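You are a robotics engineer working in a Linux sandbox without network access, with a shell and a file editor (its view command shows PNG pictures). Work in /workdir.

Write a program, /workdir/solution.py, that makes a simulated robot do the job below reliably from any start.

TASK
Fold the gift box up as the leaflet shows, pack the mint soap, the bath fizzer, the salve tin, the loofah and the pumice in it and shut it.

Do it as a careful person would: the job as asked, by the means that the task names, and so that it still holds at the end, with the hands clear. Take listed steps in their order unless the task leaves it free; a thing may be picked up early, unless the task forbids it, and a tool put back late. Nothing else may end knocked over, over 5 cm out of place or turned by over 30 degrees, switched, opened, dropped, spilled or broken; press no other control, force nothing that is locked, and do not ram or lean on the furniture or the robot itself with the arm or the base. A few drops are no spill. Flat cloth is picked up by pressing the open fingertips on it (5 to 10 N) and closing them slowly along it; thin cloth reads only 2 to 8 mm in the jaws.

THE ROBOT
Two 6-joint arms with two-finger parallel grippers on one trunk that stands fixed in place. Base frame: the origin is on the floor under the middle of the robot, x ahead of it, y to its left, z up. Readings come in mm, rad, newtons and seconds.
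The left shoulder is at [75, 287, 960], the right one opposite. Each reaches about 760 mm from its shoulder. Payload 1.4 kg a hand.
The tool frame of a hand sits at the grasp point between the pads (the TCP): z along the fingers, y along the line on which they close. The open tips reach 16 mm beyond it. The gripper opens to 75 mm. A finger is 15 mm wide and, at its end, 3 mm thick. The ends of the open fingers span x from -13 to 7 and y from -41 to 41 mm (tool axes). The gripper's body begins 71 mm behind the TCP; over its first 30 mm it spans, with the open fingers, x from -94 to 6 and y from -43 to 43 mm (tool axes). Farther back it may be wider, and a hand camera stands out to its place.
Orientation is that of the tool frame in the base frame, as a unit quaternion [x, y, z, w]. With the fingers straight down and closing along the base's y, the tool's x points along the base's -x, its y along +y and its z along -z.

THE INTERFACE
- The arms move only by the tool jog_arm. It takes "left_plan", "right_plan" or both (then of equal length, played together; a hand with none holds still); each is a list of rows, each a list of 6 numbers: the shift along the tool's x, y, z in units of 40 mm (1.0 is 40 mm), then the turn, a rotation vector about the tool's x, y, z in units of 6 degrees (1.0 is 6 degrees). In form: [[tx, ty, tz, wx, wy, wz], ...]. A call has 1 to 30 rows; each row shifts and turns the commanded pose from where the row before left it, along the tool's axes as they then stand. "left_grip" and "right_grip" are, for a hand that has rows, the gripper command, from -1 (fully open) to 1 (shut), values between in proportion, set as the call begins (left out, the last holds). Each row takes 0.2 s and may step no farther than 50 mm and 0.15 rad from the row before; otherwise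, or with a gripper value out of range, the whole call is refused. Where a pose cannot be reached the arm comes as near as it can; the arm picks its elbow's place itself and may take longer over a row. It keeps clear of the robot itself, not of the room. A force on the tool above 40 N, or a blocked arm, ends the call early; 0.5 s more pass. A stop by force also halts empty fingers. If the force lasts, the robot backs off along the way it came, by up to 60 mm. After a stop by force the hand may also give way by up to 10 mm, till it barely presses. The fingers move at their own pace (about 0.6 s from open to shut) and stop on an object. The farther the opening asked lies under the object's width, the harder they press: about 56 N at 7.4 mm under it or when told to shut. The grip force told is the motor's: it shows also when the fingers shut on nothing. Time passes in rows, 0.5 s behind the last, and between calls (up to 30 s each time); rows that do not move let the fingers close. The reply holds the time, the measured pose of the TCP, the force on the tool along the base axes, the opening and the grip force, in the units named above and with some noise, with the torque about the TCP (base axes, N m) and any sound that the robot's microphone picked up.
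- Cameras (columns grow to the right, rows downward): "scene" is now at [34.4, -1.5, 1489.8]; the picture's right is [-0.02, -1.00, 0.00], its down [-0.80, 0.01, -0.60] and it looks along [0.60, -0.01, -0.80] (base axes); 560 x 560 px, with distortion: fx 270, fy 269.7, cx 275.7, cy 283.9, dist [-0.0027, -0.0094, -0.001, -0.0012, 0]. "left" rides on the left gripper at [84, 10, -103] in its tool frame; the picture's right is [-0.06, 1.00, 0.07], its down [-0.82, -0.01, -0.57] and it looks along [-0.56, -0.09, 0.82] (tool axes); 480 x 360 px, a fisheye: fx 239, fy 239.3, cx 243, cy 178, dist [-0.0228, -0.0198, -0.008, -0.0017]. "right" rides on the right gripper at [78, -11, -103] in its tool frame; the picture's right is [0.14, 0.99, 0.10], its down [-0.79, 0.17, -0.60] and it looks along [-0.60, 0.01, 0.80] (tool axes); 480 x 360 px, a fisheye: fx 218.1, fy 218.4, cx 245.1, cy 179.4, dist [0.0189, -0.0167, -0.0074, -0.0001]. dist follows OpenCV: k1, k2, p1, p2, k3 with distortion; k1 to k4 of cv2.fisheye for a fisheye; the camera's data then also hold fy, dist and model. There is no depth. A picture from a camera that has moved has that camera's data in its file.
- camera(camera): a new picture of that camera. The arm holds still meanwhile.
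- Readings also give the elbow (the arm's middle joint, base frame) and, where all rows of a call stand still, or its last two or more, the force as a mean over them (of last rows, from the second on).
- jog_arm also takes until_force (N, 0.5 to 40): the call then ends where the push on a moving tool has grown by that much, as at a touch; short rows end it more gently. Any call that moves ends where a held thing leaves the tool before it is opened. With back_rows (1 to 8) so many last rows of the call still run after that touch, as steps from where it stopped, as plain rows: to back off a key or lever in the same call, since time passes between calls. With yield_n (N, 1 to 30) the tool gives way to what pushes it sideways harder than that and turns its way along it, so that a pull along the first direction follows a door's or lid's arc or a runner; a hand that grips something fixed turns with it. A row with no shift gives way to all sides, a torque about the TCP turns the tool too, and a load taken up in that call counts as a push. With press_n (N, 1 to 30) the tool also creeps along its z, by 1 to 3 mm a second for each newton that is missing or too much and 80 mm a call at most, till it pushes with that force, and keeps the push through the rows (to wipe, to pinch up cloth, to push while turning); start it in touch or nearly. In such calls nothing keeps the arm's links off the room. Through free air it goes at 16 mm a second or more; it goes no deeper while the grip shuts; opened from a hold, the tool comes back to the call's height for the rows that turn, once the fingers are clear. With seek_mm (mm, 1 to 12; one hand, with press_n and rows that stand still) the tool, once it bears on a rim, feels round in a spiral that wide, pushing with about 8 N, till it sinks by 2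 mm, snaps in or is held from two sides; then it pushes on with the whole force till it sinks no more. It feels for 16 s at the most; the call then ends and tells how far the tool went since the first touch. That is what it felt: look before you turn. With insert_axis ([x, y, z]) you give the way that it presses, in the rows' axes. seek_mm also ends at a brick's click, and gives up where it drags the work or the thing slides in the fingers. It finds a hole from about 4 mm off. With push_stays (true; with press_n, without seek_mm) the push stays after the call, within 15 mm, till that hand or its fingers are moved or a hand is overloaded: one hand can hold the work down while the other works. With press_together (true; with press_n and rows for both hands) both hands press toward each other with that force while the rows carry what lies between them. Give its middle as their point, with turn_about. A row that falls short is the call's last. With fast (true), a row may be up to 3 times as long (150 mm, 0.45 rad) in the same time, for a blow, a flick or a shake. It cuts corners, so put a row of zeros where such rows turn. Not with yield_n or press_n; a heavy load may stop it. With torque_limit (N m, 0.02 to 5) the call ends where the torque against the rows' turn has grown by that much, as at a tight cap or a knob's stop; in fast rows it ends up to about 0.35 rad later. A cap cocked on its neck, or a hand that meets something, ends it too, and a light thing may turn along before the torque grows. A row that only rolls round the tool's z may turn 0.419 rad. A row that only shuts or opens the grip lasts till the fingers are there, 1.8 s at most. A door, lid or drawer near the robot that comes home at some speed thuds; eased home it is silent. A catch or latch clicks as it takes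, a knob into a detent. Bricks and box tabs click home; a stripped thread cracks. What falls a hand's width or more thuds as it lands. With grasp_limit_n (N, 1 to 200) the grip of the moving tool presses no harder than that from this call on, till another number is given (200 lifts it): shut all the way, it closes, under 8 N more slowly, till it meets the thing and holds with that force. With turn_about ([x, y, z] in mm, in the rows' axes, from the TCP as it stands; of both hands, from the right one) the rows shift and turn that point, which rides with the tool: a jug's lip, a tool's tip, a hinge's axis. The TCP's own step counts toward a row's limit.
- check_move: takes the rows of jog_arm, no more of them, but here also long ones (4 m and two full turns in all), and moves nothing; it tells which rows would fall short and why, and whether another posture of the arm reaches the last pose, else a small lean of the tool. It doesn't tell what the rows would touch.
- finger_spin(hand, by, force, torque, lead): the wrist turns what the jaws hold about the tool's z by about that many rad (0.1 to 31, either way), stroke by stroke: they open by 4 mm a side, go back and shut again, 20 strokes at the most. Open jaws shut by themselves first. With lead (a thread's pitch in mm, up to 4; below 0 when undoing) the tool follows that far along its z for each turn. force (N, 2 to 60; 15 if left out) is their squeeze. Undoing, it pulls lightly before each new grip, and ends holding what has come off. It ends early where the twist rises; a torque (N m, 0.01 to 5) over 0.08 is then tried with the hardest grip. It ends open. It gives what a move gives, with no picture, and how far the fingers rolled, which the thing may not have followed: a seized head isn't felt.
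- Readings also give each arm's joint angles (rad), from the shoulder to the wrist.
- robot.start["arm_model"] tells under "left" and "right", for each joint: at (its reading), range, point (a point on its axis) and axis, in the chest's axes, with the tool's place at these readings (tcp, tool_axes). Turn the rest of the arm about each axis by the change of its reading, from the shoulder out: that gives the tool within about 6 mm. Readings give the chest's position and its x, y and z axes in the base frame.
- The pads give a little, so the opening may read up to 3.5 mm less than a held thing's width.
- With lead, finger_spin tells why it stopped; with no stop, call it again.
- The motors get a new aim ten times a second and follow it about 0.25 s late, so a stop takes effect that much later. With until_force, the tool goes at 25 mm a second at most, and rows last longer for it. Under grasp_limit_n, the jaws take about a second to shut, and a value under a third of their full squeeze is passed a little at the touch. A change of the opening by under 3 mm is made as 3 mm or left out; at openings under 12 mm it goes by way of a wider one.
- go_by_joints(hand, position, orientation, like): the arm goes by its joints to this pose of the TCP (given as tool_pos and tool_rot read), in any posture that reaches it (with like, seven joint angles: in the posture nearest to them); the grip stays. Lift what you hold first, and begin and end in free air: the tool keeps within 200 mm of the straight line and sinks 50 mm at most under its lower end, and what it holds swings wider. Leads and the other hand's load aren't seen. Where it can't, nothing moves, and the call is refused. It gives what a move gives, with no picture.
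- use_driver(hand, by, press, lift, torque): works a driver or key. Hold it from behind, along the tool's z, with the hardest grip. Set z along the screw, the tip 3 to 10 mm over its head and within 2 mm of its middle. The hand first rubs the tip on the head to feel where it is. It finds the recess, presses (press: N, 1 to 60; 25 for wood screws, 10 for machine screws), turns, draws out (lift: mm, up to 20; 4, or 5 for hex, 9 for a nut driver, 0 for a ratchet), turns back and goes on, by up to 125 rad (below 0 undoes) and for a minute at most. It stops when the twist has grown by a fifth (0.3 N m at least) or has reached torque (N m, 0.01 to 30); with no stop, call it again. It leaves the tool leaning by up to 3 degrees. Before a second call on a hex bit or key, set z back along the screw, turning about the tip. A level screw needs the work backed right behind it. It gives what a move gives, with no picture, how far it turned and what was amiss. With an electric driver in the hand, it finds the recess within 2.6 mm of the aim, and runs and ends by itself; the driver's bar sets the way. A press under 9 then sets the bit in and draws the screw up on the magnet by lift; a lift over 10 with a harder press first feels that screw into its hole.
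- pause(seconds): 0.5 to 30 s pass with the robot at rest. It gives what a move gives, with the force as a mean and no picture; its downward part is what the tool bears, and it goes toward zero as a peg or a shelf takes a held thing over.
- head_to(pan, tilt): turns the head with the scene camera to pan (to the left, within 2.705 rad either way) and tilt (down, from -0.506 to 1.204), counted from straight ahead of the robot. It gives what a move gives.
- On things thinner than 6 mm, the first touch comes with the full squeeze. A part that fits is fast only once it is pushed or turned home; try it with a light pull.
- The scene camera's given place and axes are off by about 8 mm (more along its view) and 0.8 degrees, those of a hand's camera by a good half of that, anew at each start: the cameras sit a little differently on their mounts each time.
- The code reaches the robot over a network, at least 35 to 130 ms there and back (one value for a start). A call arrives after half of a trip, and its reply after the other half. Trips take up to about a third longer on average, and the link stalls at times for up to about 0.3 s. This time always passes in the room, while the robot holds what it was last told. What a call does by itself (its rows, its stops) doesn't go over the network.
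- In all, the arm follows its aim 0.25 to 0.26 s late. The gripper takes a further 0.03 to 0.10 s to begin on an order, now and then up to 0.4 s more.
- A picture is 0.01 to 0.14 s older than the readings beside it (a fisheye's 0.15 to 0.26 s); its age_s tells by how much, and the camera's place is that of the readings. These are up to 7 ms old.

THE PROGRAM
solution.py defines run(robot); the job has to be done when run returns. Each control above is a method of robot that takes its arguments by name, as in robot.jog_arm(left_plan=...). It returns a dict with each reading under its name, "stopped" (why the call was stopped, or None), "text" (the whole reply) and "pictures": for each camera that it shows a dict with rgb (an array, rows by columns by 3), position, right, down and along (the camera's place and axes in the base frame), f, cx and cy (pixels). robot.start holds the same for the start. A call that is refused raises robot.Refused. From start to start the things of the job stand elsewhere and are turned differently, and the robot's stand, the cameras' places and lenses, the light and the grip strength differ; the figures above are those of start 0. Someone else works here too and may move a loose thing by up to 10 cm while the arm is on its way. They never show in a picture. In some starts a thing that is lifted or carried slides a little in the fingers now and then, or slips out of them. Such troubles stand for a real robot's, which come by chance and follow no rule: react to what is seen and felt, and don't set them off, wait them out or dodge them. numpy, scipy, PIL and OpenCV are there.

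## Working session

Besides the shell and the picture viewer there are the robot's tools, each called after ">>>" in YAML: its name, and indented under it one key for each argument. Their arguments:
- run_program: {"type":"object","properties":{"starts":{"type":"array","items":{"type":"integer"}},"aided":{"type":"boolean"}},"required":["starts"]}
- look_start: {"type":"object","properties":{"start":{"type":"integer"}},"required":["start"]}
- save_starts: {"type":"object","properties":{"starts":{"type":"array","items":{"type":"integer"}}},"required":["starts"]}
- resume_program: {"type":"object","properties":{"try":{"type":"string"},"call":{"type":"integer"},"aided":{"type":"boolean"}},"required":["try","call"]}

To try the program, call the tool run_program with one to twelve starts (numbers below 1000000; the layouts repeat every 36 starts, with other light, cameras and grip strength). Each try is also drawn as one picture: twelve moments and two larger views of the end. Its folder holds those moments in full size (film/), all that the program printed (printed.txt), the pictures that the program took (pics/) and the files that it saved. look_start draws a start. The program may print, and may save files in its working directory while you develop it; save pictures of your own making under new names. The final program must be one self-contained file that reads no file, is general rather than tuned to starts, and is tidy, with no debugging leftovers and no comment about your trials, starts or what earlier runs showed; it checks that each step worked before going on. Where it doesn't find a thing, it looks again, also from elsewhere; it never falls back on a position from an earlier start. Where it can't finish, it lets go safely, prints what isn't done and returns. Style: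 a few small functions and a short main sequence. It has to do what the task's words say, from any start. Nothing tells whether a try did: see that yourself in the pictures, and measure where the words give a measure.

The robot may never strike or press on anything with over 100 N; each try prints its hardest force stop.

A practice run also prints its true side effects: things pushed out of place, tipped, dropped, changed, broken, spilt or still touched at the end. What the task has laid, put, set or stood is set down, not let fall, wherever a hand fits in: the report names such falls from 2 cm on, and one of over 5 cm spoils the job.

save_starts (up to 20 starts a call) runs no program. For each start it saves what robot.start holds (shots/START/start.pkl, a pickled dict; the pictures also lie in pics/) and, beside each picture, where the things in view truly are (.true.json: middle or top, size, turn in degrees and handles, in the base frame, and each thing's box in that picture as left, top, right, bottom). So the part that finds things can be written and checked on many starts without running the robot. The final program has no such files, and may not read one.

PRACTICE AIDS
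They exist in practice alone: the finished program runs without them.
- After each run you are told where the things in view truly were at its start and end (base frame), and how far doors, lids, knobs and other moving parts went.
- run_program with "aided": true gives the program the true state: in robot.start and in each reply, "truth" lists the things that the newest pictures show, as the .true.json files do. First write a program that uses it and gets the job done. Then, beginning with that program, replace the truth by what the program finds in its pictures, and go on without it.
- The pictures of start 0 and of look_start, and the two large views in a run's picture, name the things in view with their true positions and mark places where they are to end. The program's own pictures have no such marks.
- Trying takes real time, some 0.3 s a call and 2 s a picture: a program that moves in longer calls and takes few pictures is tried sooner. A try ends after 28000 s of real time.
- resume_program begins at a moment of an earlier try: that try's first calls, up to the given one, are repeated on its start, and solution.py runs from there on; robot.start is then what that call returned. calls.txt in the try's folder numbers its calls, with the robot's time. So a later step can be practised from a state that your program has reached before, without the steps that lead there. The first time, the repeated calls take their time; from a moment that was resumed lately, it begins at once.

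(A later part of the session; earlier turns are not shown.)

```bash
cd /workdir && ls dev && wc -l dev/{kin,vis,find,rig,plan,job,pack,main,dbg,e1}.py && cat dev/job.py
```

```text
F
L
P
T
W
cal.py
dbg.py
dry.py
e1.py
e2.py
ed.py
ev.py
feas.py
find.py
job.py
kin.py
main.py
mk.py
mont.py
off.py
old
pack.py
plan.py
replay.py
rig.py
shares.py
tab.py
tops.py
vis.py
  111 dev/kin.py
  354 dev/vis.py
  220 dev/find.py
  304 dev/rig.py
  194 dev/plan.py
  331 dev/job.py
  188 dev/pack.py
  108 dev/main.py
  122 dev/dbg.py
   10 dev/e1.py
 1942 total


HINGES = {"left side": ((0, 96.5), (0, 1), 49.5), "right side": ((0, -96.5), (0, -1), 49.5),
          "left wing": ((205, 91.5), (0, 1), 40.8), "right wing": ((205, -91.5), (0, -1), 40.8),
          "flap": ((268.5, 0), (1, 0), 40.5)}
SETTING_TIME = 10
SPRING = 0.59
OVERBEND = {"side": 152.5, "wing": 157, "flap": 122}
CLOSED = {"back": (88, 1), "lid": (93, 6), "flap": (86, 2)}
AJAR = {"back": (48, 10), "lid": (40, 15)}
SPRUNG = {"front": (45, 10), "top": (50, 6), "inner": (50, 15)}


def astride(name, flip, lean, inset, tilt, opening=OPEN, press=0, lift=0, share=0):
    """An aim across a hinge, tilted inward about the inner fingertip, which stands so far inside the hinge."""
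    hinge, out = (vec(*part, 0) for part in HINGES[name][:2])
    down = vec(0, 0, -1)
    R = turn(np.cross(down, out), tilt) @ np.array([np.cross(flip * out, down), flip * out, down]).T
    R, along = R @ turn("y", lean), vec(0, flip * share, 0)
    corner = TIP - (5 * np.sign(lean), flip * (opening / 2 + 3), 0)
    return Aim(hinge - inset * out + (0, 0, CARD + lift) + R @ along, R, press * down, corner + along)


def lift_edge(rig, hand, flip, lean, name, folds):
    """Start a crease: one finger holds the card down, the other catches the panel's edge, and the hand tilts."""
    width, angle = HINGES[name][2], max(folds[name], 0)
    at, (share, press) = partial(astride, name, flip, lean, 73 - width * cos(angle)), (12, 24) if angle < 6 else (0, 19)
    rig.approach(hand, at(-2.3, lift=70))
    rig.go(hand, at(-2.3, lift=6 + width * sin(angle)))
    rig.settle(hand)
    rig.go(hand, at(-2.3), at(-2.3, press=press, share=share), speed=50)
    rig.feel_floor(hand)
    rig.go(hand, at(-2.3, 70, press, share=share), grip=50, grasp_limit_n=17)
    rig.go(hand, at(30, 56, press), speed=50)
    rig.go(hand, at(33, press=8), grip=OPEN, speed=80)
    rig.go(hand, at(0, press=3), at(0), at(0, lift=70))
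    rig.review(rig.picture(hand), {name: (15 + angle, 12)})


def scoop_up(rig, hand, flip, lean, name, folds):
    """Get a finger under a raised panel, pinch the panel upright and bend it a little beyond."""
    at, inward = partial(astride, name, flip, lean, 5), -vec(*HINGES[name][1], 0) * np.interp(folds[name], (35, 60), (0, 10))
    rig.approach(hand, at(-2.3, lift=70))
    rig.go(hand, at(-2.3, lift=12 + 50 * sin(folds[name])).shifted(*inward))
    rig.settle(hand)
    rig.go(hand, at(-8, 56, lift=7).shifted(*inward), grip=56)
    rig.go(hand, at(-15, 30, lift=8), at(-15, 3, lift=2), at(-15, 3, 3, 2), grip=SHUT, grasp_limit_n=40)
    rig.grip(hand, SHUT, 40)
    rig.go(hand, at(0, 3, 3, 2), at(30, 3, 3, 3))
    rig.pause(2)
    rig.go(hand, at(-10, 3, 2, 2), at(-10, 3, lift=2))
    rig.grip(hand, 36)
    rig.go(hand, at(0, 3, lift=70))
    rig.review(rig.picture(hand), {name: (66, 10)})


def bend_over(rig, hand, flip, lean, name, folds):
    """Pinch a standing panel and hold it bent far over, since card springs back; the hand may brush the wall opposite."""
    def at(fold, depth=18, press=0):
        R = astride(name, flip, lean, 0, fold - 90).R
        return Aim((*HINGES[name][0], CARD / 2), R, (0, 0, -press), TIP + (0, 0, depth))

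    most = OVERBEND[name.split()[-1]]
    start, rest = max(folds[name], 75), SPRING * most
    brushed = [wall for wall, angle in folds.items() if "side" in name and "side" in wall and angle > 80]
    rig.approach(hand, at(90, 100), 44)
    rig.go(hand, at(start, 60))
    rig.settle(hand)
    rig.go(hand, at(start))
    rig.grip(hand, SHUT, 45)
    rig.check(hand, 1.0, 6.0)
    rig.go(hand, at(90, press=4), at(most - 25, press=4), at(most, press=4))
    rig.pause(SETTING_TIME)
    rig.go(hand, at(most - 25, press=3), at(rest, press=2), at(rest))
    rig.grip(hand, 30)
    rig.go(hand, at(rest, 60), at(90, 100))
    ears = {ear: (-14, 6) for ear in FOLDS if PANELS[ear][0] in (name, *brushed)}
    rig.review(rig.picture(hand), {**dict.fromkeys(brushed, (88, 7)), name: (rest, 3), **ears})


def crease_ways(name, folds=None):
    folds = folds or {name: 70}
    motion = lift_edge if folds[name] < 22 else scoop_up if folds[name] < 55 else bend_over
    movable = max(folds.values()) >= 55
    leans = (0, 10, -10) if motion is bend_over else (0,) if movable else (0, 12, -12, 22, -22)
    return [partial(motion, hand=hand, flip=flip, lean=lean, name=name, folds=folds) for lean, hand, flip in product(leans, SIDE, (1, -1))]


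def hold_down(rig, hand, spot):
    """Pin the box to the table with shut fingertips."""
    rig.approach(hand, spot.shifted(0, 0, 90), SHUT)
    rig.go(hand, spot.shifted(0, 0, 17), spot, spot.pressing(18))
    rig.feel_floor(hand)


def let_up(rig, hand, spot):
    rig.go(hand, spot, spot.shifted(*(vec(0, 0, 50) - 50 * spot.R[:, 2])))
    rig.park(hand)


def spot(u, v, *orientation):
    return Aim((u, v, CARD), hand_turn(*orientation))


def pushing(yaw, direction, slant=0):
    """A hand leant just so far along a push that the tapering fingers' front slants no more than given."""
    R = hand_turn(yaw)
    taper = np.degrees(np.arctan(max(-R[:, 0] @ direction, 0) + 0.3 * abs(R[:, 1] @ direction)))
    return turn(np.cross(direction, (0, 0, 1)), max(taper - slant, 0)) @ R


def tuck_ear(rig, hand, held, name, angle, yaw):
    """Sweep an ear far round with shut fingers, then set its side upright again.

    At first only the fingers' tip touches the ear, low down; a higher push would tip the side in and jam the ear.
    """
    side, end, _ = name.split()
    s, e = SIDE[side], 1 if end == "back" else -1

    def at(sweep, lift=0):
        radius, height = np.interp(sweep, (45, 115), (45, 40)), np.interp(sweep, (30, 75, 110), (12, 32, 35))
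        place = (e * (73.2 + radius * cos(sweep)), s * (100 - radius * sin(sweep)), height + lift)
        return Aim(place, pushing(s * yaw, -vec(e * sin(sweep), s * cos(sweep), 0), np.interp(sweep, (65, 95, 148), (-4, 18, 35))))

    def beside(v, w, push=0):
        return Aim((e * 50, s * v, w), at(0).R, (0, -s * push, 0))

    hold_down(rig, OTHER[hand], held)
    start = min(angle, -10) - 32
    rig.approach(hand, at(start, 80), SHUT)
    rig.go(hand, at(start))
    rig.go(hand, *[at(sweep) for sweep in np.linspace(start, 158 + 10 * e, 9)[1:]], speed=80)
    rig.pause(3)
    likely = 88 + 4 * e if rig.arrived(hand, 21) else 55
    rig.go(hand, at(110), at(62), at(62, 55), speed=80)
    rig.go(hand, beside(135, 75), beside(135, 38))
    rig.go(hand, beside(98, 38, 1.5), beside(125, 38), beside(110, 110), speed=80)
    close = rig.picture(hand)
    rig.park(hand)
    let_up(rig, OTHER[hand], held)
    rig.review(close, {name: (likely, 12), side + " side": (88, 2)})


def ear_ways(name, folds=None):
    angle = folds[name] if folds else -14
    yaws = (0, 25, 50, 85, -25) if "back" in name else (75, 100, 130, 160, 55, 35)
    holds = [(hand, spot(0, -10 * s, s * yaw, 10, 35 * s)) for yaw in (10, -20, 50) for hand, s in SIDE.items()]
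    holds += [("left", spot(-160, -60, *turned)) for turned in ((0, 35), (60, 38, 9), (30, 30, -27), (-75, 20, 36))]
    holds += [("left", spot(180, -70, 0, 20, 36)), ("left", spot(-36, -49, 108, 31, -19))]
    return [partial(tuck_ear, hand=hand, held=held, name=name, angle=angle, yaw=yaw) for yaw in yaws for hand, held in holds]


def pitched(aim, u, degrees, lift):
    """An aim as it lies when the box is tipped about its floor's edge at u."""
    R, edge = turn("y", degrees), vec(u, 0, 0)
    return aim.within(R, edge - R @ edge + (0, 0, lift))


def tip_over(rig, hand, grip, name, degrees):
    """Start the front or back wall's crease by tipping the box over it, against the table."""
    u = np.sign(degrees) * 76.5
    take_wall(rig, hand, grip)
    rig.go(hand, *[pitched(grip, u, share * degrees, 7) for share in (0.2, 0.45, 0.7, 1)], speed=60)
    rig.pause(SETTING_TIME)
    rig.go(hand, pitched(grip, u, degrees / 2, 4), grip)
    leave_wall(rig, hand, grip, {name: (20, 8)})


def tip_ways(name, folds=None):
    leans, degrees = ((-16, -8, 0), -48) if name == "front" else ((26, 34, 16), 62)
    return [partial(tip_over, hand=hand, grip=wall_grip(side, 1, lean, -25, CARD + 1), name=name, degrees=degrees)
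            for hand, side, lean in product(SIDE, SIDE, leans)]


def press_top(rig, hand, top):
    """Feel about for the rolled wall's top and keep pressing on it; tells whether it was found."""
    for shift in (0, -4, 4, -8):
        aim = top.shifted(shift, 0, 0)
        rig.go(hand, aim.shifted(0, 0, 10))
        rig.settle(hand)
        rig.go(hand, aim, aim.pressing(16), speed=60)
        if rig.arrived(hand, 12):
            rig.go(hand, aim.pressing(16 if rig.clicked() else 23), speed=60)
            return True
        rig.go(hand, aim, aim.shifted(0, 0, 12))
    return False


def rolled(rig):
    """The folds of the rolled front wall; its top counts as home only if the tabs were heard to click."""
    top = 81 if rig.clicked() else 75
    return {"front": (89, 1), "top": (top, 0), "inner": (180 - top, 0), "left side": (89, 1), "right side": (89, 1),
            "left front ear": (90, 0), "right front ear": (90, 0)}


def fork(flip, lean, finger, u, w, tilt, opening, push=0, press=0):
    """An aim across the front wall for the outer fingertip (-1), the inner one (1) or their middle."""
    across = finger * opening / 2 + 2 * (finger > 0)
    return Aim((u, 45 * flip, w), hand_turn(-90 * flip, lean, flip * tilt), (push, 0, -press), TIP + (0, flip * across, 0))


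def pinch_home(rig, hand, held, flip, lean):
    """Pinch the rolled wall together while the other hand presses its tabs home."""
    helper, top, middle = OTHER[hand], Aim((-72, -65 * flip, 53), held.R), partial(fork, flip, lean, 0, -72)
    rig.go(hand, middle(8, 1, 0))
    rig.grip(hand, SHUT)
    rig.go(helper, held, held.shifted(0, -20 * flip, 70), top.shifted(0, 0, 18))
    rig.check(hand, 5.5, 20)
    rig.expect(rolled(rig))
    rig.look(helper)
    rig.grip(hand, SHUT, 9)
    press_top(rig, helper, top)
    rig.grip(hand, 30)
    rig.go(helper, top, top.shifted(15, -35 * flip, 60))
    rig.park(helper)
    rig.go(hand, middle(110, 0, 0))
    rig.review(rig.picture(hand), rolled(rig))


def raise_front(rig, hand, outer):
    """Catch the long front panel under its edge and hold it upright for a while; it springs back about half way."""
    rig.go(hand, outer(-181, 14, 2, OPEN))
    rig.go(hand, outer(-166, 27, 10, OPEN, 1), outer(-145, 51, 20, OPEN, 2), outer(-120, 68, 22, OPEN, 2), speed=80)
    rig.go(hand, outer(-99, 76, 15, 50, 2), outer(-80, 78, 12, 50, 2.5), grip=50)
    rig.expect({"front": (46, 4) if rig.arrived(hand, 15) else (15, 8)})
    rig.check_place(hand, 15)
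    rig.pause(3)
    rig.go(hand, outer(-138, 58, 15, 50), outer(-165, 72, 0, 50), outer(-170, 115, -4, 50))


def turn_inner_wall(rig, hand, inner):
    """Push the front panel upright again and on by its edge, as hard as it takes to fold the inner wall over."""
    rig.go(hand, inner(-167, 115, -9, 0), inner(-167, 95, -9, 0), grip=SHUT)
    rig.go(hand, inner(-167, 54, -9, 0))
    rig.go(hand, inner(-150, 56, 0, 0, 1), inner(-131, 70, 10, 0, 1.5), speed=80)
    rig.go(hand, inner(-105, 83, 18, 42, 2), inner(-75, 90, 24, 42, 4), speed=80, grip=42)
    for push in (5, 7.5, 10):
        rig.go(hand, inner(-60, 87, 27, 42, push), speed=60)
        if rig.lag(hand)[0] < 7:
            break
    rig.go(hand, inner(-52, 80, 30, 42, push, 0.5 * push), inner(-42, 68, 30, 42, 0.5 * push, push),
           inner(-40, 53, 20, 42, 0, push + 2), speed=80)
    rig.check_place(hand, 15)
    rig.expect(SPRUNG)


def roll_front(rig, hand, held, flip, lean):
    """Raise the front wall, roll the inner wall over the ears and lock it."""
    outer, inner = (partial(fork, flip, lean, finger) for finger in (-1, 1))
    hold_down(rig, OTHER[hand], held)
    rig.travel(hand, outer(-150, 110, 0, OPEN).shifted(0, 140 * flip, 0), grip=OPEN)
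    rig.expect({"front": (30, 15)})
    rig.approach(hand, outer(-181, 110, 0, OPEN))
    raise_front(rig, hand, outer)
    turn_inner_wall(rig, hand, inner)
    rig.go(hand, outer(-82, 30, 8, 42, 0, 8), outer(-81, 18, 3, 42, 0, 6), speed=80)
    rig.grip(hand, 27)
    rig.go(hand, outer(-80, 8, 0, 27, 1, 6))
    pinch_home(rig, hand, held, flip, lean)


def roll_ways(name, folds=None, motion=roll_front):
    return [partial(motion, hand=hand, flip=flip, lean=lean, held=spot(25, -10 * flip, yaw * flip, ahead, 34 * flip))
            for lean in (10, 20, 27, 33) for hand, flip in SIDE.items() for yaw, ahead in ((10, 10), (45, -10), (105, 20))]


def pinch_again(rig, hand, held, flip, lean):
    above = fork(flip, lean, 0, -68, 110, 0, 0)
    rig.approach(OTHER[hand], held.shifted(0, 0, 90), SHUT)
    rig.go(OTHER[hand], held)
    rig.travel(hand, above.shifted(-60, 140 * flip, 0))
    rig.approach(hand, above, 50)
    pinch_home(rig, hand, held, flip, lean)


def lock_tabs(rig, hand, top):
    """Press the tabs home; if no top is felt, the wall may have sprung open."""
    rig.approach(hand, top.shifted(0, 0, 50), SHUT)
    others = [] if press_top(rig, hand, top) else [SPRUNG]
    rig.go(hand, top, top.shifted(0, 0, 60))
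    rig.review(rig.picture(hand), rolled(rig), *others)


def lock_ways(name, folds=None):
    return [partial(lock_tabs, hand=hand, top=Aim((-71, 0, 53), hand_turn(yaw, ahead)))
            for ahead, yaw, hand in product((0, 15), (0, -40, 40), SIDE)] + roll_ways(name, motion=pinch_again)


def shut_lid(rig, hand, flip, back, lid):
    """One hand forks the front wall, as a stop and as a shoehorn for the flap; the other brings the lid over."""
    s, helper = SIDE[hand], OTHER[hand]

    def horn(tilt, opening, press=0, push=0, lift=0, out=0):
        return Aim((-68.5 - out, -10 * flip, 52.5 + lift), turn("y", -tilt) @ hand_turn(-90 * flip, 3), (push, 0, -press),
                   (0, flip * opening / 2, 7))

    def on_lid(back, lid, push=0, press=0):
        (R, t), lean = panel_frames({"back": back, "lid": lid})["lid"], hand_turn(-90 * s, 10, -22 * s)
        if back + lid < 65:
            return Aim(R @ vec(270, 0, 0) + t, lean, (-push, 0, 0), (0, -4 * s, -2))
        return Aim(R @ vec(250, 0, 0) + t, lean, R @ vec(0, 0, push) - (0, 0, press), (0, -2 * s, 16))

    rig.approach(helper, horn(45, 30, lift=70), 30)
    rig.go(helper, horn(45, 30, lift=25))
    rig.settle(helper)
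    rig.go(helper, horn(45, 30), horn(45, 30, 4))
    rig.go(helper, horn(45, 22, 9, 2), grip=22, grasp_limit_n=7)
    below = on_lid(max(back - 10, 9), lid)
    rig.travel(hand, below.shifted(35, 0, 105), grip=SHUT, grasp_limit_n=200)
    rig.resync(hand)
    rig.go(hand, below.shifted(35, 0, 0))
    rig.go(hand, below, *[on_lid(angle, lid, 3) for angle in np.linspace(back + 2, 60, 3)], speed=80)
    rig.go(hand, on_lid(75, lid, 2), on_lid(90, lid, 1.5), on_lid(90, max(lid, 12), 1.5), speed=80)
    rig.go(hand, *[on_lid(88, max(lid, angle), 1, 0.5) for angle in (30, 42, 52)], speed=60)
    rig.go(helper, horn(45, 22, 5))
    rig.go(hand, on_lid(87, 62, 1, 1), on_lid(87, 70, 1, 1), speed=60)
    rig.check_place(hand, 28)
    rig.go(helper, horn(32, 22, 5), horn(20, 22, 5), speed=60)
    rig.go(hand, on_lid(87, 77, 2, 2), on_lid(87, 84, 2, 2), speed=50)
    rig.go(helper, horn(25, 22), horn(25, 22, lift=30, out=16), speed=60)
    rig.go(helper, horn(25, 22, lift=70, out=70))
    rig.go(hand, on_lid(90, 90, 0, 4), on_lid(90, 90, 0, 12), speed=50)
    rig.check_place(hand, 22)
    rig.pause(SETTING_TIME)
    rig.go(hand, on_lid(90, 90), on_lid(90, 90).shifted(0, 0, 130))
    rig.review(rig.picture(helper), CLOSED, AJAR)


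def shut_ways(name, folds=None):
    back, lid = (folds["back"], folds["lid"]) if folds else (20, 0)
    return [partial(shut_lid, hand=hand, flip=flip, back=back, lid=lid) for hand, flip in product(SIDE, (1, -1))]
```

```bash
cd /workdir && cat dev/pack.py dev/main.py dev/plan.py
```

```text
GRASP = vec(0, 0, 6)
WIDEST_TREAT = 57
PLACES = np.array(list(product(np.arange(-33, 48, 4), np.arange(-60, 61, 4), [CARD])))


def finger_points(aim, opening):
    return (finger_edges(opening).reshape(-1, 3) - aim.point) @ aim.R.T + aim.place


def clearance(points, treats):
    """How far sets of points keep from the treats and from the box's walls."""
    u, v, w = np.moveaxis(points, -1, 0)
    rooms = [np.maximum(abs(np.maximum(abs(u - 1) - 74, abs(v) - 98)) - 4, w - 54)]
    rooms += [np.maximum(treat.room(points), w - treat.place[2] - 26) for treat in treats]
    return np.min(rooms, (0, -1))


def treat_grip(place, yaw, ahead, aside):
    return Aim(place + (0, 0, 13 + abs(aside) / 2), hand_turn(yaw, ahead, aside), point=GRASP)


def reach_left(rig, hand, aim, shifts):
    """What the arm has to spare at an aim and above it, for each of some shifts."""
    box_R, box_p = rig.belief.box()
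    p, R = aim.pose(box_R, box_p)
    p, R = p + shifts @ box_R.T, np.broadcast_to(R, (len(shifts), 3, 3))
    return np.minimum(*(rig.belief.slack(hand, p + (0, 0, lift), R) for lift in (0, 65))) - 4


def best_pick(rig, hand, lean, treat, others):
    """The score and the aim of the best grip with a lean; an oblong treat is best taken across."""
    def rated(skew):
        aim = treat_grip(treat.place, treat.heading + skew, *lean)
        room = clearance(finger_points(aim, span(treat, aim) + 20), others)
        return min(reach_left(rig, hand, aim, np.zeros((1, 3)))[0], 6) + min(room, 4) - (span(treat, aim) - treat.width) / 2, aim

    return max(map(rated, range(0, 360, 15)), key=lambda pick: pick[0])


def span(treat, aim):
    """The treat's size between the fingers."""
    return treat.width + (treat.length - treat.width) * abs(aim.R[:, 1] @ turn("z", treat.heading)[:, 0])


def best_put(rig, hand, lean, treat, lengthwise, packed):
    """The score and the aim of the best free place in the box, corners first, and the treat as it will lie there."""
    def rated(yaw):
        aim, heading = treat_grip(vec(0, 0, 0), yaw, *lean), yaw + 90 * lengthwise
        end = turn("z", heading)[:, 0] * (treat.length - treat.width) / 2
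        fits = (abs(PLACES - (7, 0, 0)) + abs(end) + treat.width / 2 <= (58, 78, 99)).all(1)
        fingers = finger_points(aim, (treat.length if lengthwise else treat.width) + 8)
        rooms = [clearance(PLACES[:, None] + fingers, packed), reach_left(rig, hand, aim, PLACES)]
        rooms += [other.room(PLACES + way * end) - treat.width / 2 + 3 for other in packed for way in (1, -1)]
        score = np.min(rooms, 0).clip(max=5) + 0.08 * abs(PLACES - (7, 0, 0)).sum(1) - 99 * ~fits
        place = PLACES[score.argmax()]
        return score.max(), aim.shifted(*place), Treat(place, heading, treat.length, treat.width)

    return max(map(rated, range(0, 360, 15)), key=lambda put: put[0])


def plan_transfer(rig, treat, others, packed):
    """The hand, the aims for picking and putting and the treat's new place; the hand keeps its lean, so the treat stays level."""
    best = (-np.inf,)
    for ahead, aside, hand in product((0, 10, -10, 20, -20, 30, -30, 38), (0, 8, -8), ("right", "left")):
        score, pick = best_pick(rig, hand, (ahead, aside), treat, others + packed)
        score -= 0.13 * abs(ahead) + 0.25 * abs(aside) + (hand == "left")
        if score + 13 > best[0]:
            lengthwise = span(treat, pick) > treat.width + 0.9 * (treat.length - treat.width)
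            more, put, laid = best_put(rig, hand, (ahead, aside), treat, lengthwise, packed)
            if score + more > best[0]:
                best = (score + more, hand, pick, put, laid)
    return best[1:]


def seen_treats(rig, view, middle, reach):
    """The treats that a picture shows round a place, in the box's frame, each on the level it lies on."""
    (R, p), eye = rig.belief.box(), rig.belief.camera(view)[1]
    treats = spot_treats(rig.belief, view, R @ vec(*middle[:2], BOARD_HEIGHT) + p, reach, 2 if reach > 200 else 1.5)
    for treat in treats:
        on_board = (abs((treat.place - (*rig.table.board[:2], 0)) @ turn("z", rig.table.board[2]))[:2] < BOARD.max(0)).all()
        ray = treat.place + (0, 0, TREAT_HEIGHT) - eye
        treat.place = R.T @ (treat.place - (0 if on_board else BOARD_HEIGHT - 2) * ray / ray[2] - p)
        treat.heading -= rig.belief.get("box")[3]
    return [treat for treat in treats if treat.score > 0.5]


def unknown(treats, known, inside=False):
    """Those of some treats, inside or else outside the box, that are none of the known ones."""
    return [treat for treat in treats if all(other.room(treat.place) > 0 for other in known)
            and (abs(treat.place[:2]) < PANELS["floor"][3][1]).all() == inside]


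def loose_treats(rig, mistaken):
    """The treats outside the box, seen from the head or else with a hand's camera."""
    view = rig.overview()
    rig.table.find_board(rig.belief, view)
    R, p = rig.belief.box()
    board = R.T @ (vec(*rig.table.board[:2], p[2]) - p)
    treats = [treat for treat in unknown(seen_treats(rig, view, 0.6 * board, 380), mistaken) if treat.score > 0.62]
    for share in (0, 0.4, 0.8, 1.1):
        if not treats:
            rig.travel("right", Aim(p + R @ (share * board) + (40, 0, 150), DOWN), BASE, grip=OPEN)
            treats = unknown(seen_treats(rig, rig.picture("right"), share * board, 150), mistaken)
    return treats[:TREAT_COUNT - len(rig.packed)]


def look_into(rig, yaw):
    rig.approach("right", Aim((15, 0, 100), hand_turn(yaw, 12)))


def pack_ways():
    return [partial(look_into, yaw=yaw) for yaw in (-30, 0, 30, 60)]


def slipped_in(rig):
    """The treats that lie in the box without having been set down there."""
    pack_ways()[leeways_here(rig, pack_ways()).argmax()](rig)
    return unknown(seen_treats(rig, rig.picture("right"), np.zeros(3), 85), rig.packed, inside=True)


def transfer(rig, treat, hand, pick, put):
    """Take a treat with a gentle grip, carry it over the wall and set it down."""
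    size = span(treat, pick)
    rig.park(OTHER[hand])
    rig.travel(hand, pick.shifted(0, 0, 65), grip=size + 20)
    rig.go(hand, pick.shifted(0, 0, 28))
    rig.settle(hand)
    rig.go(hand, pick)
    rig.grip(hand, SHUT, 10)
    rig.check(hand, 12, size + 6)
    rig.go(hand, pick.shifted(0, 0, 67 - treat.place[2]))
    rig.travel(hand, put.shifted(0, 0, 64))
    rig.look(hand)
    set_down(rig, hand, put, size)


def set_down(rig, hand, put, size):
    """Let go of a treat on the box's floor, widely if it was squashed, and feel that the fingers come up empty."""
    squashed = rig.opening(hand) < 0.6 * size
    for opening in (WIDEST_TREAT + 7 if squashed else rig.opening(hand) + 9, OPEN):
        rig.go(hand, put.shifted(0, 0, 28))
        rig.settle(hand)
        rig.go(hand, put, speed=80)
        rig.check(hand, 12, size + 6)
        rig.grip(hand, opening)
        rig.go(hand, put.shifted(0, 0, 64))
        rig.grip(hand, SHUT, 10)
        if rig.opening(hand) < 8:
            return rig.go(hand, put.shifted(0, 0, 90))
    raise Unfinished("a treat sticks to the fingers")


def fetch(rig, treat, others):
    """Look at a treat closely and, if it is one, put it in the box; tells whether it was."""
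    hand, pick, _, _ = plan_transfer(rig, treat, others, rig.packed)
    rig.park(OTHER[hand])
    rig.travel(hand, pick.shifted(0, 0, 80), grip=OPEN, speed=220, grasp_limit_n=200)
    rig.resync(hand)
    near = seen_treats(rig, rig.picture(hand), treat.place, 22)
    if near:
        *way, laid = plan_transfer(rig, near[0], others, rig.packed)
        transfer(rig, near[0], *way)
        rig.packed.append(laid)
    return bool(near)


def pack(rig):
    """Put the treats in the box, the biggest first; one that is missing after a slip is looked for in the box."""
    mistaken, slips = [], 0
    for _ in range(4 * TREAT_COUNT):
        try:
            treats = sorted(loose_treats(rig, mistaken), key=lambda treat: -treat.length)
            if slips and len(treats) + len(rig.packed) < TREAT_COUNT:
                found = slipped_in(rig)[:1]
                rig.packed += found
                slips -= len(found)
            if not treats:
                mistaken.clear()
            elif not fetch(rig, treats[0], treats[1:]):
                mistaken.append(treats[0])
        except Stopped:
            slips += 1
            rig.let_go()
        if len(rig.packed) == TREAT_COUNT:
            return
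    raise Unfinished(f"only {len(rig.packed)} of the {TREAT_COUNT} treats are in the box")


Stage = namedtuple("Stage", "task panels least ways front")
FOLDING = [
    Stage("raise the sides", ("left side", "right side"), 82, crease_ways, -20),
    Stage("tuck in the ears", [name for name in FOLDS if "ear" in name], 72, ear_ways, -20),
    Stage("crease the front wall", ("front",), 11, tip_ways, -115),
    Stage("roll the inner wall over", ("front",), 84, roll_ways, -72),
    Stage("press the tabs home", ("top",), 80, lock_ways, -72),
    Stage("fold the wings", ("left wing", "right wing"), 85, crease_ways, 20),
    Stage("fold the flap", ("flap",), 68, crease_ways, 20),
    Stage("crease the back wall", ("back",), 12, tip_ways, 20),
]
SHUTTING = Stage("shut the lid", ("lid",), 82, shut_ways, -76)
STAGES = FOLDING + [SHUTTING]


def calibrate(rig, hand):
    """Learn an arm's and its camera's errors from three looks at the blank."""
    s, (_, middle) = SIDE[hand], rig.belief.box()
    toward = (middle - SHOULDER[hand]) * (1, 1, 0)
    near = middle - unit(toward) * max(np.linalg.norm(toward) - 480, 0)
    for x, y, z, *orientation in ((-10, 0, 130, -20, 0, 0), (0, 40, 70, -80, 10, 0), (0, 70, 70, 0, 5, -30)):
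        place = vec(max(near[0], 330), *near[1:]) + (x, s * y, z)
        rig.travel(hand, Aim(place, hand_turn(*vec(*orientation) * (s, 1, s))), BASE, speed=220)
        rig.belief.see_box(rig.picture(hand))
    rig.park(hand)


def survey(rig):
    """Find the blank and the free room round it."""
    rig.move({hand: [PARK[hand]] for hand in SIDE}, frame=BASE)
    rig.belief.reset("box", (390, 150, 740, 30), (10, 10, 8, 2))
    rig.overview(lost=True)
    for hand in SIDE:
        calibrate(rig, hand)
    view = rig.overview()
    rig.table = Table(rig.belief, view)


def outcomes_of_stop(name):
    """How the box may be folded after the work on a panel was broken off."""
    if name in ("front", "top"):
        return [{}]
    return [{}, *({name: (angle, 12)} for angle in (25, 55, 85))] + [AJAR, CLOSED] * (name == "lid")


def work_on(rig, stage, panels):
    """Make a stage's next move on the handiest of some panels."""
    folds = rig.belief.folds()
    later = ([after.ways(name) for after in STAGES[STAGES.index(stage) + 1:] for name in after.panels if name != "top"] + [pack_ways()])[:3]
    name = max(panels, key=lambda name: min(leeways_here(rig, stage.ways(name, folds)).max(), ENOUGH))
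    try:
        perform(rig, name, [stage.ways(name, folds), *map(stage.ways, sorted(panels, key=name.__ne__)), *later], stage.front)
    except Stopped:
        recover(rig, outcomes_of_stop(name))


def fold(rig, stage):
    """Work on a stage's panels until each is seen to stand at its angle by itself; a lost crease is made again."""
    for _ in range(4 + 6 * len(stage.panels)):
        folds = rig.belief.folds()
        left = [name for name in stage.panels if folds[name] < stage.least]
        if not left:
            return
        work_on(rig, next(due for due in STAGES if left[0] in due.panels and folds[left[0]] < due.least), left)
    raise Unfinished("the card does not stay folded")


def fill(rig):
    """Stand the box where it can be packed and shut, and pack it."""
    steps = [shut_ways("lid"), pack_ways()]
    if not rig.packed:
        bring_box(rig, steps, SHUTTING.front)
        make_room(rig, steps, SHUTTING.front)
    pack(rig)


def persist(rig, step):
    """Carry a step through, taking it up again after a stop."""
    for _ in range(3):
        try:
            return step(rig)
        except Stopped:
            recover(rig)
    raise Unfinished("the hands are stopped again and again")


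def withdraw(rig):
    for action in (rig.let_go, *[partial(rig.park, hand) for hand in SIDE]):
        with suppress(Stopped):
            action()


def run(robot):
    rig = Rig(robot)
    steps = {"find the blank": survey,
             **{stage.task: partial(fold, stage=stage) for stage in FOLDING},
             "pack the treats": fill,
             SHUTTING.task: partial(fold, stage=SHUTTING)}
    try:
        for task in list(steps):
            persist(rig, steps[task])
            del steps[task]
    except (Unfinished, robot.Refused) as trouble:
        print(f"Not done, as {trouble}: {', '.join(steps)}.")
    finally:
        withdraw(rig)


STATIONS = np.array(list(product(range(240, 481, 12), range(20, 401, 19), (*range(-40, 111, 10), 25, 35, 45))), float)
TIGHT, ENOUGH, AMPLE = -8.0, 5.0, 20.0


class Rehearsal:
    """Stands in for the rig and only notes where a motion takes the hands."""

    def __init__(self, motion):
        self.scenes = [{}]
        motion(self)

    def go(self, hand, *aims, **_):
        for aim in aims:
            self.scenes.append({**self.scenes[-1], hand: aim})

    def approach(self, hand, aim, *_):
        self.go(hand, aim)

    def park(self, hand):
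        self.scenes.append({other: aim for other, aim in self.scenes[-1].items() if other != hand})

    def lag(self, _):
        return np.zeros(3)

    def arrived(self, *_):
        return True

    def __getattr__(self, _):
        return lambda *_, **__: None

    travel, clicked = go, arrived


def aim_slack(belief, hand, aim, R, p):
    """The slack at an aim in each of many frames; the pose that a hard push commands must clear the plate too."""
    pose = aim.pose(R, p)
    if np.linalg.norm(aim.force) < 10:
        return belief.slack(hand, *pose)
    command = pose_for(hand, flexed(hand, belief.joints(hand, *pose), R @ aim.force, aim.point))
    return np.minimum(belief.slack(hand, *pose), off_plate(hand, *command).min(-1) + 4)


def leeway(rig, motion, stations, hopeless=0):
    """How far (degrees or mm) the arms keep from their limits and from each other in a motion, at each station."""
    R, p = station_frames(stations, rig.belief.get("box")[2])
    least, scenes = np.full(len(stations), AMPLE), Rehearsal(motion).scenes
    for before, scene in zip(scenes, scenes[1:]):
        alive = np.nonzero(least > hopeless)[0]
        for hand, aim in scene.items():
            if aim is not before.get(hand) and len(alive):
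                least[alive] = np.minimum(least[alive], aim_slack(rig.belief, hand, aim, R[alive], p[alive]))
                if aim.force[2] < -10:
                    least[alive] -= 99 * (rig.table.least(rig.table.inside, aim.place[None], stations[alive]) < 4)
    for scene in scenes:
        alive = np.nonzero(least > hopeless)[0]
        if len(scene) == 2 and len(alive):
            arms = [arm_balls(hand, *aim.pose(R[alive], p[alive])) for hand, aim in scene.items()]
            least[alive] = np.minimum(least[alive], gap(*arms))
    return least


def room_at(rig, stations, front=20):
    """How far the box keeps from other things and from tipping off the table, which it needs from u = front on."""
    rim = placed(rig.belief.folds(), RIM_PANEL[::3], RIM_POINT[::3])
    feet = np.array([(front, 60, 0), (front, -60, 0), (76, 60, 0), (76, -60, 0)], float)
    return np.minimum(rig.table.least(rig.table.clear, rim, stations) / 2, rig.table.least(rig.table.inside, feet, stations))


def station_now(rig):
    return rig.belief.get("box")[None, [0, 1, 3]]


def leeways_here(rig, ways):
    return np.array([leeway(rig, way, station_now(rig), TIGHT)[0] for way in ways])


def wall_grip(side, flip, ahead, u=10, height=29):
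    """An aim that has a standing side wall between the fingers."""
    return Aim((u, 96.5 * SIDE[side], height), turn("y", -ahead) @ hand_turn(90 - 90 * flip))


def take_wall(rig, hand, grip, angle=90):
    """Close a hand on a side wall."""
    above = grip.shifted(0, np.sign(grip.place[1]) * 40 * cos(angle), 0)
    rig.approach(hand, above.shifted(0, 0, 110 - grip.place[2]), 38)
    rig.go(hand, above.shifted(0, 0, 60 - grip.place[2]))
    rig.settle(hand, 3)
    rig.go(hand, above)
    rig.grip(hand, SHUT)
    rig.check(hand, 1.0, 5.0)


def leave_wall(rig, hand, grip, folds):
    rig.grip(hand, 30)
    rig.go(hand, grip.shifted(0, 0, 110 - grip.place[2]))
    rig.review(rig.picture(hand), folds)


def carries(rig, start, ends):
    """For each end station the leeway of the best way to carry the box there from a start, and that (hand, side, grip)."""
    legs = [start + share * (ends - start) for share in np.linspace(0.2, 1, 5)]
    passable = np.min([room_at(rig, leg) for leg in legs], 0) >= min(room_at(rig, start)[0], 3)
    best, ways = np.zeros(len(ends)), np.full(len(ends), None)
    for hand, side, flip, ahead in product(SIDE, SIDE, (1, -1), (0, 15, -15, 30, -30)):
        grip = wall_grip(side, flip, ahead)

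        def holding(rig):
            rig.go(hand, grip, grip.shifted(0, 0, 80))

        at_start = leeway(rig, holding, start)[0]
        if rig.belief.folds()[side + " side"] > 55 and at_start > 0:
            score = np.min([leeway(rig, holding, leg) for leg in legs], 0).clip(max=at_start) * passable
            for k in np.nonzero(score > best + 1)[0]:
                best[k], ways[k] = score[k], (hand, side, grip)
    return best, ways


def carry(rig, hand, side, grip, station):
    """Lift the box a little by a side wall and set it down at a station."""
    angle = rig.belief.folds()[side + " side"]
    take_wall(rig, hand, grip, angle)
    height, way = rig.belief.get("box")[2], np.linspace(station_now(rig)[0], station, 6)
    rig.go(hand, *[grip.shifted(0, 0, 6).within(*frame) for frame in zip(*station_frames(way, height))], frame=BASE, speed=120)
    rig.belief.mean[rig.belief.at["box"]] = np.insert(station, 2, height)
    rig.go(hand, grip)
    leave_wall(rig, hand, grip, {side + " side": (angle, 1.5 if angle > 80 else 6)})


def bring_box(rig, steps, front):
    """Carry the box toward where the first step, and as many as may be of the next ones, can be done.

    Tells whether the box was moved.
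    """
    stations = np.r_[station_now(rig), STATIONS[room_at(rig, STATIONS, front) > 0]]
    room, score = room_at(rig, stations, front), np.zeros(len(stations))
    least = np.where(room > 0, room + 4, 0).clip(max=AMPLE)
    for ways in steps:
        first = ways is steps[0]
        alive = np.nonzero(least > (0 if first else ENOUGH + 1))[0]
        if len(alive):
            least[alive] = np.minimum(least[alive], np.max([leeway(rig, way, stations[alive]) for way in ways], 0))
        score += 3 * least.clip(min=0) if first else np.where(least > ENOUGH + 1, least - 4, 0)
    score -= 0.002 * np.linalg.norm((stations - stations[0]) * (1, 1, 3), axis=1)
    if score[0] > max(0.8 * score.max() - 4, 0):
        return False
    direct, ways = carries(rig, station_now(rig), STATIONS)
    for target in stations[score > 0][np.argsort(-score[score > 0])][:40]:
        both = np.where((STATIONS == target).all(1), direct, 0)
        if both.max() < ENOUGH:
            both = np.minimum(direct, carries(rig, target[None], STATIONS)[0])
        if both.max() > 1:
            carry(rig, *ways[both.argmax()], STATIONS[both.argmax()])
            return True
    return False


def make_room(rig, steps, front):
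    """Move the box until the first of some steps is within reach, if need be close up to other things.

    Gives the leeway of each of that step's ways.
    """
    scores = leeways_here(rig, steps[0])
    for closer in (0, 10, 10):
        rig.table.clear += closer
        for _ in range(4):
            if (scores.max() >= ENOUGH and room_at(rig, station_now(rig), front)[0] > 0) or not bring_box(rig, steps, front):
                break
            scores = leeways_here(rig, steps[0])
        if scores.max() > TIGHT:
            return scores
    raise Unfinished("there is no room to work on the box")


def perform(rig, name, steps, front):
    """Do the first of some steps on a panel, in the best way of those tried least."""
    scores = make_room(rig, steps, front)
    keys = [[(name, way.func), (name, way.func, k)] for k, way in enumerate(steps[0])]
    usable = np.nonzero(scores >= min(scores.max(), ENOUGH))[0]
    k = max(usable, key=lambda k: min(scores[k], 2 * ENOUGH) - 0.01 * k - AMPLE * sum(rig.tries[key] for key in keys[k]))
    rig.tries.update(keys[k])
    steps[0][k](rig)


def recover(rig, outcomes=({},)):
    """After a stop: get the hands free and find the box again."""
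    for _ in range(4):
        try:
            rig.let_go()
            return rig.overview(outcomes)
        except Stopped:
            continue
    raise Unfinished("the hands do not come free")
```

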